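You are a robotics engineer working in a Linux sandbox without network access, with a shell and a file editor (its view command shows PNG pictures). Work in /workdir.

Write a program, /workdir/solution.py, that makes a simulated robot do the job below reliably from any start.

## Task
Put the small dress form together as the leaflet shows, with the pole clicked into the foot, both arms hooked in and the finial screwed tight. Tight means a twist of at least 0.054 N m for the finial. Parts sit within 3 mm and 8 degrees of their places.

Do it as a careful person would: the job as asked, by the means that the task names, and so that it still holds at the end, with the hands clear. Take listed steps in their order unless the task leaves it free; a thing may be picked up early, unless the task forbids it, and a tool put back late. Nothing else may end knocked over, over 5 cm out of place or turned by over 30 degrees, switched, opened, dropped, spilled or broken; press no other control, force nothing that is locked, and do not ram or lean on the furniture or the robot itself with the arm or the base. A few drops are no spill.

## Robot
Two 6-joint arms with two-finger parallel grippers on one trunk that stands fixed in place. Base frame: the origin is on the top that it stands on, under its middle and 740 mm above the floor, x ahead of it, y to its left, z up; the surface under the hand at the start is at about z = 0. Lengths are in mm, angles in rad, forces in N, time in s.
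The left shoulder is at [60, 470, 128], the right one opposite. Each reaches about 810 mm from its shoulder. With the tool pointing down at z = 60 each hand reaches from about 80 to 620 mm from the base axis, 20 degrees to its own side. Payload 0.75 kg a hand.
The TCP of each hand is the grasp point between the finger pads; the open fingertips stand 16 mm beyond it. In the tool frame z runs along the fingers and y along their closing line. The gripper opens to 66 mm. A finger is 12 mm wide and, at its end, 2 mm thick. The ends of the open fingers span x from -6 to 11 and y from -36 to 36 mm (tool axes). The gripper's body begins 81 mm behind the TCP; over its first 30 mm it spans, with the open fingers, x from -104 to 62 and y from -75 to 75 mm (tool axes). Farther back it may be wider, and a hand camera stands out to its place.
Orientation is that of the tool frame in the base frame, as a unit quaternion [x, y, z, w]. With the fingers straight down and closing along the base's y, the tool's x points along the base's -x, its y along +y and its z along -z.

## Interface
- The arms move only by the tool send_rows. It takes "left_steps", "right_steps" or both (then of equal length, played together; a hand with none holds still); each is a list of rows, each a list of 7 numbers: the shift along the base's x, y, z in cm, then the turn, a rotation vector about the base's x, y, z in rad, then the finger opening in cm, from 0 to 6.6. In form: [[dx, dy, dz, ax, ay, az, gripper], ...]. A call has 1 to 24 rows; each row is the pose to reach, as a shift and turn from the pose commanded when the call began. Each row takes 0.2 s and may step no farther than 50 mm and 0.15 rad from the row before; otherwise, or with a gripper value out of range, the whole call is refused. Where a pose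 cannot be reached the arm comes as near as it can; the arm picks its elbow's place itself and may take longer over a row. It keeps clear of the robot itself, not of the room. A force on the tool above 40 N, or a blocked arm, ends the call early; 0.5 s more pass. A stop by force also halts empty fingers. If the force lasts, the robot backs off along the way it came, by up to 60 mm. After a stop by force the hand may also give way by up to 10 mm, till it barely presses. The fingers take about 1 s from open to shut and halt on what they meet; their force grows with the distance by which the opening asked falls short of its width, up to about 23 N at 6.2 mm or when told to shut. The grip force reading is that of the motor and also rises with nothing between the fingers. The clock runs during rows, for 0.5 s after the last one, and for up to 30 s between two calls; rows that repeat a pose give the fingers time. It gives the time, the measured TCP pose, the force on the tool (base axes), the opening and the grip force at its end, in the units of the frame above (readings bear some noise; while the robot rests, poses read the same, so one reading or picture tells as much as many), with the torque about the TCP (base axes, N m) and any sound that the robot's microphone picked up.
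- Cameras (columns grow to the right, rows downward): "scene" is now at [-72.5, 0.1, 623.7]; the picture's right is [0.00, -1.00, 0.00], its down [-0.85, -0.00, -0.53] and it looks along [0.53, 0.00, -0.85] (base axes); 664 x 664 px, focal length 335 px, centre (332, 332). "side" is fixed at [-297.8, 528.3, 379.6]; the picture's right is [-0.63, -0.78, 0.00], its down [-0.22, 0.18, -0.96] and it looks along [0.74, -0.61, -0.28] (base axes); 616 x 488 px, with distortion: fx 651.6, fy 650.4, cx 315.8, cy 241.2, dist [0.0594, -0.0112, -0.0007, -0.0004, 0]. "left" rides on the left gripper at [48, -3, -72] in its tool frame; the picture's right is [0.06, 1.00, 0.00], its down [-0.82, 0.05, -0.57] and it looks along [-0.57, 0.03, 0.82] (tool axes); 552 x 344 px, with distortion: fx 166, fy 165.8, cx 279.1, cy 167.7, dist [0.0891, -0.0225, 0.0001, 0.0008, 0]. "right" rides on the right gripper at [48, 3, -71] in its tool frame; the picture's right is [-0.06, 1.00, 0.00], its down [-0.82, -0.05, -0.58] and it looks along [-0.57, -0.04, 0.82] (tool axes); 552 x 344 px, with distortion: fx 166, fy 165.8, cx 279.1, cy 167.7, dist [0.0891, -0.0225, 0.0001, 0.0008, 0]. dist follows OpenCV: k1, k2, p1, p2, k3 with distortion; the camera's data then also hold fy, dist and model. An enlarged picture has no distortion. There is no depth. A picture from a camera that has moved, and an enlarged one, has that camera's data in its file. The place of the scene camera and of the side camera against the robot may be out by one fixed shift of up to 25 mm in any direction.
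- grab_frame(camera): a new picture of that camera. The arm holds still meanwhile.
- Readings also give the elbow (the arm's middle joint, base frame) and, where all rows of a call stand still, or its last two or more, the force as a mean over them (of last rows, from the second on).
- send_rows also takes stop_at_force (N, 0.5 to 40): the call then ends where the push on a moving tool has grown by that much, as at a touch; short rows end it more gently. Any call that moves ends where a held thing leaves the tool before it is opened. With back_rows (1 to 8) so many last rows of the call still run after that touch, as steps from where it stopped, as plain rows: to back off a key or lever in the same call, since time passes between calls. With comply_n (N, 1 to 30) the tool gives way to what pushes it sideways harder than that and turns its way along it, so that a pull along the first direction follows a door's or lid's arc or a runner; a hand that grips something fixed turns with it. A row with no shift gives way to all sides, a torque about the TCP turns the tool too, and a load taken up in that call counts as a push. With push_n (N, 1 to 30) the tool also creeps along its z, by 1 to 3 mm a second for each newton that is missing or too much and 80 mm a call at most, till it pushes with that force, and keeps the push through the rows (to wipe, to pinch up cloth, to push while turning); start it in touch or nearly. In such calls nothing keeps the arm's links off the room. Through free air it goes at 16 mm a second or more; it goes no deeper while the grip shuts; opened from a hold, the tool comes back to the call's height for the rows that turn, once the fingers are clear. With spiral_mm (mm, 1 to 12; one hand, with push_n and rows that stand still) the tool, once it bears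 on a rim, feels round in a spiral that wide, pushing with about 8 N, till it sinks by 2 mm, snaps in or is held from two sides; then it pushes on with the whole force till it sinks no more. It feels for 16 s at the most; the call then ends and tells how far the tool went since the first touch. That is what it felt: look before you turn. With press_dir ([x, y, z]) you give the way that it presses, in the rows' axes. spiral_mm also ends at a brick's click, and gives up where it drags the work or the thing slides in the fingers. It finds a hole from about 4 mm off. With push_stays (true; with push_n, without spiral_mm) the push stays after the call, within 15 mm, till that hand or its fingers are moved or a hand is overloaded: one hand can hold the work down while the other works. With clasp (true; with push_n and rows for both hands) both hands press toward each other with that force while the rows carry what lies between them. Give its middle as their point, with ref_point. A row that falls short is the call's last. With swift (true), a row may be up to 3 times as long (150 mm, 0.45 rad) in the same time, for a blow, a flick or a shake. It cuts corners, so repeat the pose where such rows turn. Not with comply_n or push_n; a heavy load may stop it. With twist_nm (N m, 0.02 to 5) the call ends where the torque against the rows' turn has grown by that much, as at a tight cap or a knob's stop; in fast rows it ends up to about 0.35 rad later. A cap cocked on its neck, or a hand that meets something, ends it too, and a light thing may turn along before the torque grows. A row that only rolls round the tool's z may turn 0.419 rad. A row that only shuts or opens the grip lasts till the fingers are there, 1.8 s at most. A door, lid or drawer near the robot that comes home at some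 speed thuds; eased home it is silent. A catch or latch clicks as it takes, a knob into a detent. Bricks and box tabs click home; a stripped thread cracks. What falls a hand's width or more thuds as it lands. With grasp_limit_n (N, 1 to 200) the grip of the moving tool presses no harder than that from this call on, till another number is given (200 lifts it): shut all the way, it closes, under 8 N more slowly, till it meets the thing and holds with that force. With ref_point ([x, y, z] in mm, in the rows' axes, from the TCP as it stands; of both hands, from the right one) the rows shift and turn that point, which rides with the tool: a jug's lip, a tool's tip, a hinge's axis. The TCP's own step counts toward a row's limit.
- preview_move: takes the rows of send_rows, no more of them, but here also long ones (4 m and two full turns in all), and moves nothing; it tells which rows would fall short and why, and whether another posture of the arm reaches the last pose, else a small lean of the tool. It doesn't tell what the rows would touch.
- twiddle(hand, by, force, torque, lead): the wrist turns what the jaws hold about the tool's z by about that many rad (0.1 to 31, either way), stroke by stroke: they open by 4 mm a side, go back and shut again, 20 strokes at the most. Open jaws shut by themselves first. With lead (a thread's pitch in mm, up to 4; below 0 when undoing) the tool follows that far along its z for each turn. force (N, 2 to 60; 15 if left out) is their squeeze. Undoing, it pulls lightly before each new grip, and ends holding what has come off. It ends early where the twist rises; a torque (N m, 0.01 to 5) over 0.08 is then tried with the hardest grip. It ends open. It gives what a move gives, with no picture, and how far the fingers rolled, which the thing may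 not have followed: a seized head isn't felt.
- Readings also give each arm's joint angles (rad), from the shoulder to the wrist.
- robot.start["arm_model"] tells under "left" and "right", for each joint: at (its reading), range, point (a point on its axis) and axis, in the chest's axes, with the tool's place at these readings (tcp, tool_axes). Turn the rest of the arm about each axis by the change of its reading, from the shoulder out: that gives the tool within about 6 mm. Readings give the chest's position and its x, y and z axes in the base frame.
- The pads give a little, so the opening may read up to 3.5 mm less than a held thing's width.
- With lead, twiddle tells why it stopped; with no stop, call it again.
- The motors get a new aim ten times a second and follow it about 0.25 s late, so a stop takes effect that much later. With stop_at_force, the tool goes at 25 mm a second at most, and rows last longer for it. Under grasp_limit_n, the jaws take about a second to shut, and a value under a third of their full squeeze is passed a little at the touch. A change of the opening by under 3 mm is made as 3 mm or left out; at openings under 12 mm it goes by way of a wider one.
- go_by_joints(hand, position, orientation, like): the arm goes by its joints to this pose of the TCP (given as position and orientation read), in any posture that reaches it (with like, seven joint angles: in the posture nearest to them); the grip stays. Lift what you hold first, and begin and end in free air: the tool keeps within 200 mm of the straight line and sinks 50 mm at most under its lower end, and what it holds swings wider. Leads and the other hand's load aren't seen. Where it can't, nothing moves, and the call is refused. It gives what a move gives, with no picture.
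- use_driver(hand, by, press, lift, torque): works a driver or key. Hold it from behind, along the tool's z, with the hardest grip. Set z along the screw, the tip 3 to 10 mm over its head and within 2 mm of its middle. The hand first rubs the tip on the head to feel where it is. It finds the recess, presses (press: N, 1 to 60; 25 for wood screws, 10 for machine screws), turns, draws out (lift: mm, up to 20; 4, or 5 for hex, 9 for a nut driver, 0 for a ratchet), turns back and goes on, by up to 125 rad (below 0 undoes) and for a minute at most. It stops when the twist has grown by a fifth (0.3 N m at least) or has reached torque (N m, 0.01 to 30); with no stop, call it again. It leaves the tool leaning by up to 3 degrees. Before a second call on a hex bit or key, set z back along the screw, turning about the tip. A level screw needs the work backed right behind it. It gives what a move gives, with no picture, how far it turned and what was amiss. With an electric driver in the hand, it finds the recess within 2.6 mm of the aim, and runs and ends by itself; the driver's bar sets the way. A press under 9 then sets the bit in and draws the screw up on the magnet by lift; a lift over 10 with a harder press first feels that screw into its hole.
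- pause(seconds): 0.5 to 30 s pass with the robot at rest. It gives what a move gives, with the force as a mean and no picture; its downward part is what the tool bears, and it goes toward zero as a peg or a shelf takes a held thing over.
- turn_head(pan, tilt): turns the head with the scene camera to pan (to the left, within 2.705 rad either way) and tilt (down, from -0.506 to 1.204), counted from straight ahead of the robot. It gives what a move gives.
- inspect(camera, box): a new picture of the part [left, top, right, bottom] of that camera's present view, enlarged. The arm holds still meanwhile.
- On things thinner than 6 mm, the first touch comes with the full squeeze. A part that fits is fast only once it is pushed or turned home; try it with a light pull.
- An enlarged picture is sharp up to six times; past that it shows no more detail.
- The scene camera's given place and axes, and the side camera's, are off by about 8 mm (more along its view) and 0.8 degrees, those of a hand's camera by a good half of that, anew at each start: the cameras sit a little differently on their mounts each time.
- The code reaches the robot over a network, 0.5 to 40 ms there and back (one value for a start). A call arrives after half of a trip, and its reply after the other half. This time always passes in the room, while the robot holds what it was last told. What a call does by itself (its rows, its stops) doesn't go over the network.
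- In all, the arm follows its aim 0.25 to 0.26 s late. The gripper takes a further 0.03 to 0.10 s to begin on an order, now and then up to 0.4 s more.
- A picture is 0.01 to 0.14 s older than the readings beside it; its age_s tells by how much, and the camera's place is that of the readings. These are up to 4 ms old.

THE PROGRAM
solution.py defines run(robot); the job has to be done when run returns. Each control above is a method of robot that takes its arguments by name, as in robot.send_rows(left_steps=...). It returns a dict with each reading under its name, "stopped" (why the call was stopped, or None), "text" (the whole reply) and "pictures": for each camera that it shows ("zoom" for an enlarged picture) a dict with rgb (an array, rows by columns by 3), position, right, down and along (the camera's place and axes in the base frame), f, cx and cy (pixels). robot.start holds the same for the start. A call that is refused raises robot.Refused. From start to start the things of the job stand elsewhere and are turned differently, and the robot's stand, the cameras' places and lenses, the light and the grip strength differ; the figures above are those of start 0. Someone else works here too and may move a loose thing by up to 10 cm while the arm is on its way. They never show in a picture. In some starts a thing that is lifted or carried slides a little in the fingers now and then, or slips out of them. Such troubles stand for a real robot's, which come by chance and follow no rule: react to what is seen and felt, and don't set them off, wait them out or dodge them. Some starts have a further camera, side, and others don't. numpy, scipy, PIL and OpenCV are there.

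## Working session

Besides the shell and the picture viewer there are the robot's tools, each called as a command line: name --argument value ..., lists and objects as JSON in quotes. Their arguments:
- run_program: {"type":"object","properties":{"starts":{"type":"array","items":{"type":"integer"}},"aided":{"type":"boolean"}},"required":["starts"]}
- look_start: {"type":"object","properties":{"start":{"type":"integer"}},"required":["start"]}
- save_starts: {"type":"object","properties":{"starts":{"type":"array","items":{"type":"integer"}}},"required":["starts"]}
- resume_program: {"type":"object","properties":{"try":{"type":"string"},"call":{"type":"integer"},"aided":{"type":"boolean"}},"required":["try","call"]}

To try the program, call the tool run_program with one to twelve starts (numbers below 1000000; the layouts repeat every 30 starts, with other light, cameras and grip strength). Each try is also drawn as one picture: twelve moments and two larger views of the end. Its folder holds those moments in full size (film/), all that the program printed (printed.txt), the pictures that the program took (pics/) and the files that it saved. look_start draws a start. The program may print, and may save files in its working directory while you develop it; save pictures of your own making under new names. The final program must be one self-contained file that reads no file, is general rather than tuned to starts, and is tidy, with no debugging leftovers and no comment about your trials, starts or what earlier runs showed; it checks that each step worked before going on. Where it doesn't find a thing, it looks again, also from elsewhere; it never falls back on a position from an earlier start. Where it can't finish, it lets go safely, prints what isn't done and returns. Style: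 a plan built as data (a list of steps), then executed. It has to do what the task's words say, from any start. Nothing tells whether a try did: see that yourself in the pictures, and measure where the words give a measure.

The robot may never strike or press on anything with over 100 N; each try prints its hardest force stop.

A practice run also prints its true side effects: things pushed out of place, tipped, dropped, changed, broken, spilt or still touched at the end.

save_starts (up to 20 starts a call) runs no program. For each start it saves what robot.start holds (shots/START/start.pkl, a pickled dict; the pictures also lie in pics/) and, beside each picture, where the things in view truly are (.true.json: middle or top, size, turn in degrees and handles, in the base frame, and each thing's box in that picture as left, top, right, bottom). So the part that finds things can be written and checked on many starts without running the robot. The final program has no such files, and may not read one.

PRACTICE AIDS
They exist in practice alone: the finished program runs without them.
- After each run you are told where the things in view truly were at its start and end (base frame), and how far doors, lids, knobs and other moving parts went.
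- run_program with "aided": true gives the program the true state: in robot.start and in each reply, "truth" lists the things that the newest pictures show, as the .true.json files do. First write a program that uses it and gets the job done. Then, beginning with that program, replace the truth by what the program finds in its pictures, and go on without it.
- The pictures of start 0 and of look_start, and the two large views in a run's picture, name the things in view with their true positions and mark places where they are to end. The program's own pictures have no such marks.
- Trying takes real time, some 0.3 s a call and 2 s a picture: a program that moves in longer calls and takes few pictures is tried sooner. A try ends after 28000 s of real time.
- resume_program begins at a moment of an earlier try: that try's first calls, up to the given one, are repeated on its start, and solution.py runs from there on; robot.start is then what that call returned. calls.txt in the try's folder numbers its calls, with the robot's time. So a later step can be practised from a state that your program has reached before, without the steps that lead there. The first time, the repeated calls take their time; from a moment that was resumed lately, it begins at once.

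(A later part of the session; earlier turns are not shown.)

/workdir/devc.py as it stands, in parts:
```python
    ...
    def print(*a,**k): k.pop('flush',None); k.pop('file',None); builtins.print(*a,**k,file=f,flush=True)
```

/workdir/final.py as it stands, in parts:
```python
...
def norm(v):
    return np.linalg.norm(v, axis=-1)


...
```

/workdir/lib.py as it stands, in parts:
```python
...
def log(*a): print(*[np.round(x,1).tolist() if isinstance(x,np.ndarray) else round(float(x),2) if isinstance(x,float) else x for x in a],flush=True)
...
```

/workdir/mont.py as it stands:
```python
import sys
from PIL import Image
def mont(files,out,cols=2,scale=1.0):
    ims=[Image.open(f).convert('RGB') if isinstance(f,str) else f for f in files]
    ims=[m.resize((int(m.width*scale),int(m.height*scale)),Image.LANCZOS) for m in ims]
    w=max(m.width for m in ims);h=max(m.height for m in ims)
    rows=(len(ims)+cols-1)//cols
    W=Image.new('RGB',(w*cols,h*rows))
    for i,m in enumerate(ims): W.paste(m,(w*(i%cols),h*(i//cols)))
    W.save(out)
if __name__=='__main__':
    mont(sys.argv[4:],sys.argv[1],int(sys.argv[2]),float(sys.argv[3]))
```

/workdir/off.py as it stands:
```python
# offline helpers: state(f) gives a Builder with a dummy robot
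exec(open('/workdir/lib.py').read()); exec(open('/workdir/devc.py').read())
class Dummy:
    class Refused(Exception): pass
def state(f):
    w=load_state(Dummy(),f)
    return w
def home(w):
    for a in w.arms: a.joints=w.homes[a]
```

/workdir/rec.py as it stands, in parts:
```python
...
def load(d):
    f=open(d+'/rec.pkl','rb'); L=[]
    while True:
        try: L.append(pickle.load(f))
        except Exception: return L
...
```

```bash
cd /workdir; cut -c1-220 runs/033_start68/log.txt | head -120; ls runs/033_start68 | head -50
```

```text
standing pole 0.87 [0.0, -0.1, 0.0, -0.0, 0.1, 0.0]
found 0 foot 0.91 [0.4, -0.0, 31.1] 0.23
found 1 waist block 0.96 [83.9, -305.7, 22.8] 0.22
found 1 chest block 0.95 [-83.0, -260.7, 26.3] 0.23
found 1 hip block 0.94 [-91.2, 150.7, 28.5] 0.03
found 1 padded arm 0.96 [-99.7, -2.1, 17.8] 88.12
found 1 shoulder block 0.93 [43.1, 203.9, 22.7] 0.28
found 1 neck plate 0.98 [52.2, 302.9, 13.5] 0.15
found 1 neck block 0.98 [-244.1, 90.2, 11.1] 0.27
found 1 wooden stem 0.88 [-54.8, -124.0, 23.9] 0.03
found 1 padded arm 0.8 [85.2, 2.4, 18.4] 86.88
found 1 finial 0.75 [124.1, -169.9, 21.4] 0.06
calibrated left 7 7 [-0.0, 0.1, 0.9, 1.4, -1.9, -0.7]
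calibrated right 7 7 [0.1, 0.1, -0.5, -1.3, 1.2, 0.2]
form 0 0.92 [-0.0, 0.0, -0.0, -0.0, -0.1, 0.7]
plan pole [('left', 'goal', 9, [0.01, -0.82, -0.57])]
spot pole 0.86 [0.5, 0.1, 0.4, 0.1, -0.2, -0.0] [1.9, -0.2, 1.6]
[f1]spot pole 0.89 [0.7, 0.0, 0.1, 0.0, -0.2, 0.0] [0.8, -0.2, 0.0]
[f2]take pole opening 8.4 9.0
watch 88 192.77
regard pole 0.76 [-0.4, 0.3, -0.9, -0.3, -0.7, 0.0] [0.4, -0.4, 0.2] [[-1.3, -0.1, -0.5]]
[f3]DROP pole 37/39 from [0.4, 0.0, 226.2] tilt 0 -> [([0.0, -2.0, 139.0], 1, [25.0, 254.0])]
STATE d0 call 118
watch 263 241.38
DETOUR right False
form 0 0.0 [0.0, 0.0, 0.0, 0.0, 0.0, 0.0]
form 120 0.86 [-31.2, -10.0, 0.0, 0.0, 0.0, -19.4]
plan wooden stem [('right', 'lying', 32, [-0.5, 0.5, -0.71])]
spot wooden stem 0.92 [0.2, -0.1, -0.3, -0.1, 0.0, -0.0] [-0.3, 0.6, 0.4]
[f4]spot wooden stem 0.93 [-0.1, 0.2, 0.0, -0.0, 0.0, -0.1] [-0.3, 0.5, 0.3]
[f5]take wooden stem opening 29.9 32.0
regard wooden stem 0.95 [0.1, -0.1, 0.2, 0.1, -0.0, 0.0] [0.0, 0.4, -0.1] []
[f6]regard wooden stem 0.96 [-0.2, 0.2, 0.1, -0.1, -0.1, 0.3] [0.2, 0.3, -0.2] []
[f7]sink -4 [1.1, 2.0, 0.2, 0.7, -0.2, -0.2] [-0.6, -2.0, 11.5]
spot wooden stem 0.93 [0.1, -0.5, -0.5, -0.8, 0.1, -0.2] [-0.1, 0.3, 0.3]
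[f8]plan wooden stem [('right', 'lying', 32, [-0.54, 0.54, -0.64])]
spot wooden stem 0.95 [0.2, -0.1, -0.4, 0.1, 0.1, 0.0] [-0.2, 0.6, 0.7]
[f9]spot wooden stem 0.91 [-0.1, 0.2, 0.0, -0.1, -0.1, -0.1] [-0.3, 0.5, 0.5]
[f10]take wooden stem opening 30.4 32.0
regard wooden stem 0.93 [0.2, -0.2, 0.5, -0.1, 0.1, -0.1] [0.1, 0.5, -0.6] []
[f11]regard wooden stem 0.94 [-0.0, -0.0, -0.3, -0.0, 0.1, -0.2] [0.2, 0.5, -0.2] []
[f12]sink -3 [0.7, 1.1, 0.3, 0.1, -0.1, 0.0] [1.0, -1.6, 10.4]
spot wooden stem 0.94 [0.7, -0.2, -0.7, -0.3, 0.1, 0.2] [-0.4, 0.4, 0.4]
[f13]plan wooden stem [('right', 'lying', 32, [-0.54, 0.54, -0.64])]
spot wooden stem 0.95 [0.2, -0.0, -0.2, 0.0, -0.1, -0.1] [-0.3, 0.6, 0.7]
[f14]spot wooden stem 0.91 [-0.2, 0.2, 0.0, -0.1, 0.0, -0.0] [-0.4, 0.5, 0.6]
[f15]take wooden stem opening 29.9 32.0
regard wooden stem 0.94 [0.6, -0.6, 0.4, 0.0, -0.1, 0.0] [-0.1, 0.6, -0.4] []
[f16]regard wooden stem 0.94 [-0.0, 0.1, -0.2, -0.1, -0.0, -0.0] [-0.0, 0.6, -0.2] []
[f17]sink -2 [0.2, 0.3, 0.3, 0.1, 0.0, -0.0] [2.5, -1.2, 9.9]
spot wooden stem 0.95 [0.3, -0.1, -0.5, -0.1, -0.2, 0.0] [-0.3, 0.5, 0.2]
[f18]plan wooden stem [('right', 'lying', 32, [-0.5, 0.5, -0.71])]
spot wooden stem 0.93 [0.1, -0.0, -0.1, 0.0, -0.0, -0.1] [-0.1, 0.5, 0.4]
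[f19]spot wooden stem 0.89 [-0.1, 0.1, 0.0, -0.0, -0.0, -0.1] [-0.2, 0.3, 0.2]
[f20]take wooden stem opening 29.9 32.0
regard wooden stem 0.96 [0.1, -0.3, 0.3, -0.1, 0.0, -0.1] [0.1, 0.5, -0.2] []
[f21]regard wooden stem 0.96 [-0.2, -0.0, 0.2, 0.0, 0.1, 0.1] [0.3, 0.5, -0.4] []
[f22]sink -7 [0.2, -0.1, 0.4, 0.3, -0.2, 0.0] [-5.9, -9.8, 13.1]
spot wooden stem 0.93 [0.4, -0.3, -0.5, -0.4, 0.2, 0.2] [0.0, 0.5, -0.1]
[f23]plan wooden stem [('right', 'lying', 32, [-0.45, 0.45, -0.77])]
spot wooden stem 0.93 [0.2, -0.1, -0.3, -0.0, -0.0, 0.0] [-0.4, 0.5, 0.2]
[f24]spot wooden stem 0.97 [-0.1, 0.2, 0.0, 0.0, 0.0, -0.1] [-0.2, 0.5, 0.2]
[f25]take wooden stem opening 29.9 32.0
regard wooden stem 0.95 [0.1, -0.2, 0.4, -0.1, 0.0, 0.2] [0.2, 0.5, -0.4] []
[f26]regard wooden stem 0.96 [0.0, -0.0, -0.1, -0.0, 0.0, -0.0] [0.2, 0.5, -0.3] []
[f27]sink -3 [-0.7, 0.9, 0.4, 0.5, 0.2, -0.2] [3.6, 0.6, 11.0]
spot wooden stem 0.94 [0.4, -0.2, -0.5, -0.5, -0.4, -0.2] [-0.2, 0.7, 0.2]
[f28]skip stem the wooden stem could not be brought into a good grip
board [0.0, -0.1, 0.0, 0.0, 0.0, -0.0]
form 0 0.54 [0.7, 20.1, -0.0, 0.0, -0.0, 2.3]
plan hip block [('left', 'lying', 58, [0.77, -0.0, -0.64])]
spot hip block 0.93 [-0.1, -0.2, 0.6, -0.1, 0.0, 0.0] [0.5, 0.0, -0.9]
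[f29]spot hip block 0.92 [0.1, 0.0, -0.0, 0.1, -0.0, -0.2] [0.3, 0.1, -0.9]
[f30]take hip block opening 56.3 58.0
regard hip block 0.98 [-0.4, -0.4, 1.2, -0.1, 0.0, 0.2] [0.4, 0.2, -1.1] []
[f31]regard hip block 0.93 [-0.8, 0.3, -0.5, 0.1, 0.1, 0.2] [0.3, -0.1, -0.6] []
[f32]sink -6 [0.4, 0.1, 0.6, 0.1, -0.3, -0.2] [-10.5, 10.1, 29.4]
spot hip block 0.86 [0.1, -0.2, 0.2, -0.1, 0.4, 0.1] [0.0, -0.2, -0.6]
[f33]plan hip block [('left', 'lying', 58, [0.77, -0.0, -0.64])]
spot hip block 0.88 [-0.0, 0.0, 0.1, 0.1, -0.0, -0.1] [0.1, -0.2, -0.8]
[f34]spot hip block 0.88 [0.0, -0.1, -0.0, 0.1, 0.1, -0.1] [0.1, -0.2, -0.9]
[f35]take hip block opening 56.5 58.0
regard hip block 0.95 [-0.2, 0.5, 0.3, 0.1, -0.0, 0.0] [-0.0, -0.2, -0.3] []
[f36]regard hip block 0.94 [-0.3, 0.0, 0.1, 0.0, 0.0, -0.0] [0.2, -0.3, -0.4] []
[f37]sink -8 [0.2, 0.3, 0.5, 0.1, -0.5, -0.2] [-11.7, 6.8, 27.0]
spot hip block 0.87 [-0.2, -0.1, 0.4, -0.1, 0.7, 0.1] [0.2, -0.3, -0.7]
[f38]plan hip block [('left', 'lying', 58, [0.77, -0.0, -0.64])]
spot hip block 0.88 [0.0, -0.0, 0.0, -0.0, -0.0, -0.0] [0.4, -0.4, -0.6]
[f39]spot hip block 0.86 [0.0, -0.0, -0.0, 0.1, 0.0, -0.0] [0.1, -0.1, -0.8]
[f40]take hip block opening 56.5 58.0
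regard hip block 0.94 [-0.2, 0.4, 0.4, 0.2, 0.1, -0.1] [0.2, -0.1, -0.4] []
[f41]regard hip block 0.94 [-0.0, 0.1, 0.3, 0.0, 0.1, 0.1] [0.2, -0.2, -0.7] []
[f42]sink -6 [-0.2, -1.5, 0.9, -0.1, -0.4, -0.3] [-8.8, 2.8, 24.9]
spot hip block 0.88 [-0.2, -0.2, -0.0, 0.0, 0.5, 0.1] [0.1, -0.2, -0.6]
[f43]plan hip block [('left', 'lying', 58, [0.82, -0.0, -0.57])]
spot hip block 0.87 [-0.2, -0.1, 0.4, -0.0, 0.0, 0.1] [0.4, -0.2, -1.2]
[f44]spot hip block 0.88 [0.1, -0.0, -0.0, 0.2, 0.3, -0.0] [0.3, -0.0, -1.3]
[f45]take hip block opening 56.3 58.0
regard hip block 0.94 [-0.6, 0.4, 1.1, 0.1, 0.0, -0.2] [0.5, -0.2, -1.0] []
[f46]regard hip block 0.95 [-0.0, -0.1, 0.1, -0.0, 0.0, 0.1] [0.5, -0.1, -1.1] []
[f47]sink -8 [1.1, -0.7, 1.0, -0.0, -0.8, -0.4] [-6.7, 5.8, 23.7]
spot hip block 0.88 [-0.5, 0.0, 0.4, -0.1, 1.0, 0.0] [0.5, -0.1, -1.4]
[f48]plan hip block [('left', 'lying', 58, [0.82, -0.0, -0.57])]
spot hip block 0.85 [0.1, 0.0, 0.0, -0.0, -0.1, 0.0] [0.2, 0.0, -1.2]
[f49]spot hip block 0.9 [0.1, -0.0, -0.0, 0.1, 0.3, -0.3] [0.2, -0.1, -1.2]
[f50]take hip block opening 56.5 58.0
regard hip block 0.93 [-0.4, 0.3, 0.6, 0.1, -0.1, 0.4] [0.4, 0.0, -0.7] []
[f51]regard hip block 0.94 [-0.2, 0.1, 0.4, 0.0, 0.0, -0.0] [0.6, -0.1, -1.0] []
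[f52]sink -9 [-0.3, 0.1, 0.8, -0.1, -0.5, -0.0] [-10.3, 12.7, 32.7]
spot hip block 0.89 [-0.1, -0.1, 0.5, 0.1, 0.7, 0.1] [0.6, -0.1, -1.2]
[f53]skip hip the hip block could not be brought into a good grip
board [-0.1, 0.1, 0.0, 0.0, 0.0, -0.0]
form 0 0.25 [15.5, -15.7, -0.0, -0.0, -0.0, 3.8]
form 120 0.18 [16.8, -16.7, -0.0, 0.0, -0.0, 19.6]
skip waist the foot is not to be seen
board [-0.1, 0.1, 0.0, 0.0, 0.0, -0.0]
form 0 0.14 [15.9, -18.4, -0.0, 0.0, -0.0, 0.1]
form 120 0.43 [15.5, -16.0, -0.0, -0.0, -0.0, 21.0]
skip chest the foot is not to be seen
board [-0.1, 0.1, 0.0, 0.0, 0.0, 0.0]
calls.txt
d0.pkl
d0.state
film
film.png
fit001.jpg
fit002.jpg
fit003.jpg
fit004.jpg
fit005.jpg
fit006.jpg
fit007.jpg
fit008.jpg
fit009.jpg
fit010.jpg
fit011.jpg
fit012.jpg
fit013.jpg
fit014.jpg
fit015.jpg
fit016.jpg
fit017.jpg
fit018.jpg
fit019.jpg
fit020.jpg
fit021.jpg
fit022.jpg
fit023.jpg
fit024.jpg
fit025.jpg
fit026.jpg
fit027.jpg
fit028.jpg
fit029.jpg
fit030.jpg
fit031.jpg
fit032.jpg
fit033.jpg
fit034.jpg
fit035.jpg
fit036.jpg
fit037.jpg
fit038.jpg
fit039.jpg
fit040.jpg
fit041.jpg
fit042.jpg
fit043.jpg
fit044.jpg
fit045.jpg
```

```bash
cd /workdir
cat > d_show.py <<'E'
exec(open('/workdir/off.py').read())
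import re
recs=[]
for f in sorted(glob.glob('runs/033_start*/d*.pkl')):
    r=pickle.load(open(f,'rb'))
    if not r['t'] or '68' in f: continue
    t=r['t'][0]; c=t['centre']
    usual=(t['tilt'] in(0,) and t['foot_top_z'][0] in (0,9)) or ('arm' in r['key'] and t['tilt']==88 and t['foot_top_z'][0] in (6,-3) and t['foot_top_z'][1]<30)
    if not usual: recs.append((f[14:-4],r['key'],t['tilt'],Image.fromarray(r['close'][0][0]['rgb'])))
from PIL import ImageDraw
ims=[]
for n,k,t,im in recs:
    im=im.resize((220,220),Image.LANCZOS); ImageDraw.Draw(im).text((2,2),'%s %s %d'%(n,k,t),fill=(255,0,0)); ims.append(im)
print(len(ims)); mont(ims,'m1.png',8,1)
E
python3 d_show.py
```

```text
41
```

View /workdir/m1.png

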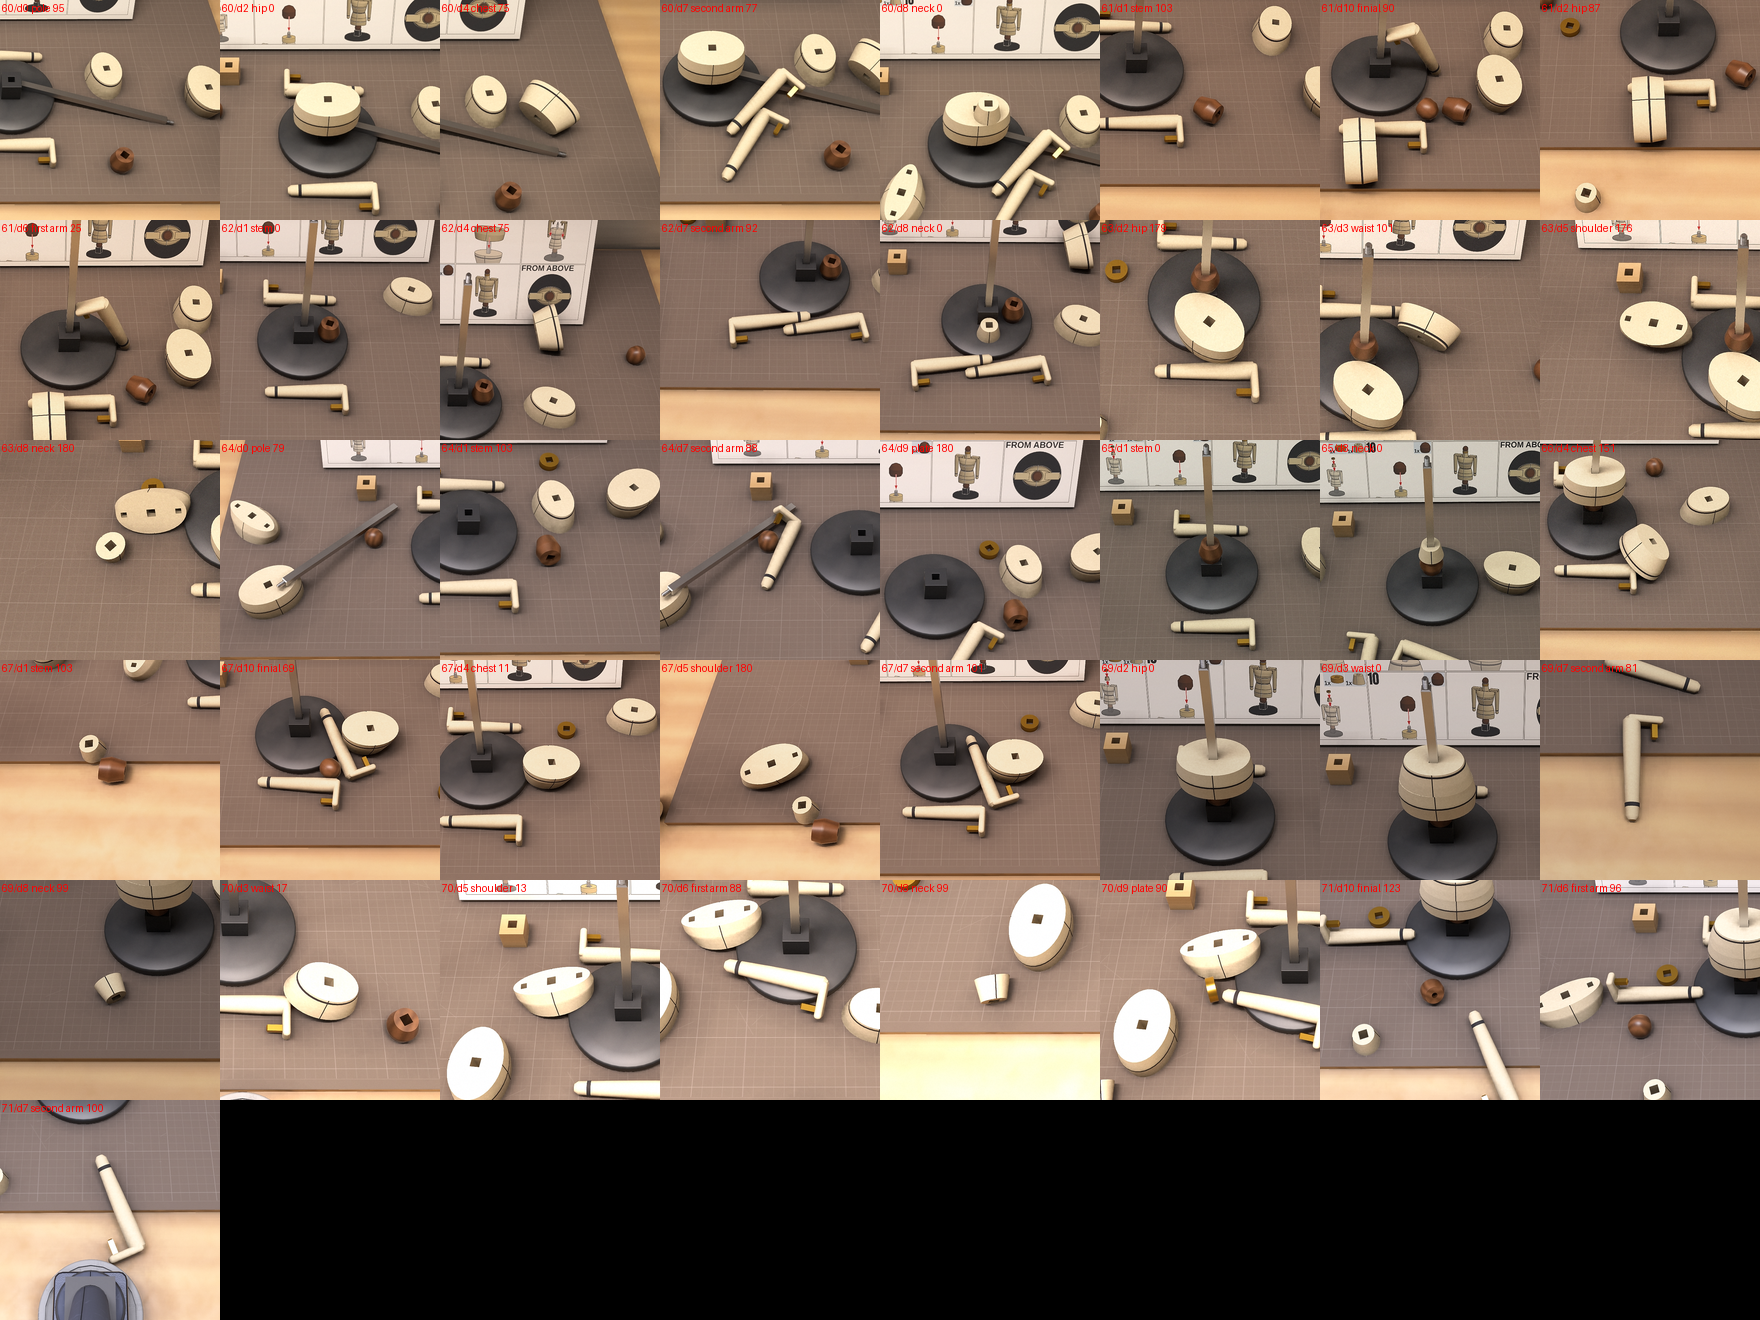

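```bash
cd /workdir; cp -r src src_ctx9a; cat t_find.py; python3 - <<'E'
import pickle,numpy as np
from PIL import Image
from mont import mont
ims=[]
for f in ('60/d0','62/d8','64/d0','70/d9'):
    r=pickle.load(open('runs/033_start%s.pkl'%f,'rb'))
    import cv2
    a,b=[np.log(cv2.GaussianBlur(np.float32(r[k]['rgb']),(0,0),.6)+12) for k in('before','after')]
    d=b-a; print(np.median(d,(0,1)), d.std(), r['t'])
    ims.append(Image.fromarray(np.uint8(np.clip(np.linalg.norm(d,axis=2)*400,0,255))))
mont(ims,'m1.png',4,.75)
E
```

```text
exec(open('/workdir/lib.py').read()); exec(open('/workdir/devc.py').read())
class FakeRig:
    def __init__(s,d):
        V,s.truth,s.foot,J,fb=pickle.load(open(d+'/v.pkl','rb'))
        s.V=[View(*v) for v in V]; R=Replay(d)
        s.arms=[Arm(x,R.start) for x in('left','right')]
        for a,j in zip(s.arms,J): a.joints=j; a.first_base=fb
        s.n=0
    def scene_view(s,points=None):
        s.n+=1
        if points is None: return s.V[0]
        if s.n==2: return s.V[1]
        if s.n<=6: return s.V[s.n-1]
        c=[v for v in s.V[6:]+s.V[2:6] if v.sees(points).all()]
        return c[0] if c else max(s.V[2:],key=lambda v:v.sees(points).mean())
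ims=[]
for st in sys.argv[1:]:
    DEV=[[]]
    rig=FakeRig('runs/015_start'+st); b=Bench(rig); b.furnish(); t=time.time()
    f=b.find_pole_in_holder(); print(st,'pole',round(f.share,2),round(time.time()-t,1)); b.search()
    print(st,round(time.time()-t,1),'s',rig.n,'pics',check(b,rig.truth,rig.foot))
    for F in DEV[1:]: print('   ',sorted([(float(round(f.share,2)),n[:6],*f.place[:2,3].round().astype(int).tolist()) for f,n in F if f.share>.35],reverse=True))
    v=rig.V[0]; im=None
    for p in b.parts.values():
        if p.place is not None: im=overlay(v,p.shape,p.place,im=im)
    ims.append(Image.fromarray(im).crop((200,380,1130,1000)))
mont(ims,'m1.png',2,.8)
[0.00011253 0.00020409 0.00013494] 0.0990381 [{'name': 'square pole', 'centre': [360.0, -166.0, 22.0], 'size': [9.0, 9.0, 228.0], 'yaw': 166.0, 'tilt': 95, 'foot_top_z': [8.0, 36.0]}]
[ 4.7683716e-06 -2.4318695e-05 -3.7670135e-05] 0.07647978 [{'name': 'neck block', 'centre': [350.0, -41.0, 35.0], 'size': [33.0, 31.0, 22.0], 'yaw': 91.0, 'tilt': 0, 'foot_top_z': [24.0, 46.0]}]
[9.0599060e-05 1.3875961e-04 6.8187714e-05] 0.10135328 [{'name': 'square pole', 'centre': [371.0, 123.0, 36.0], 'size': [9.0, 9.0, 228.0], 'yaw': -132.0, 'tilt': 79, 'foot_top_z': [9.0, 62.0]}]
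[-2.8610229e-06 -2.0027161e-05 -1.4781952e-05] 0.034182694 [{'name': 'neck plate', 'centre': [210.0, 98.0, 23.0], 'size': [27.0, 27.0, 9.0], 'yaw': 16.0, 'tilt': 90, 'foot_top_z': [6.0, 39.0]}]
```

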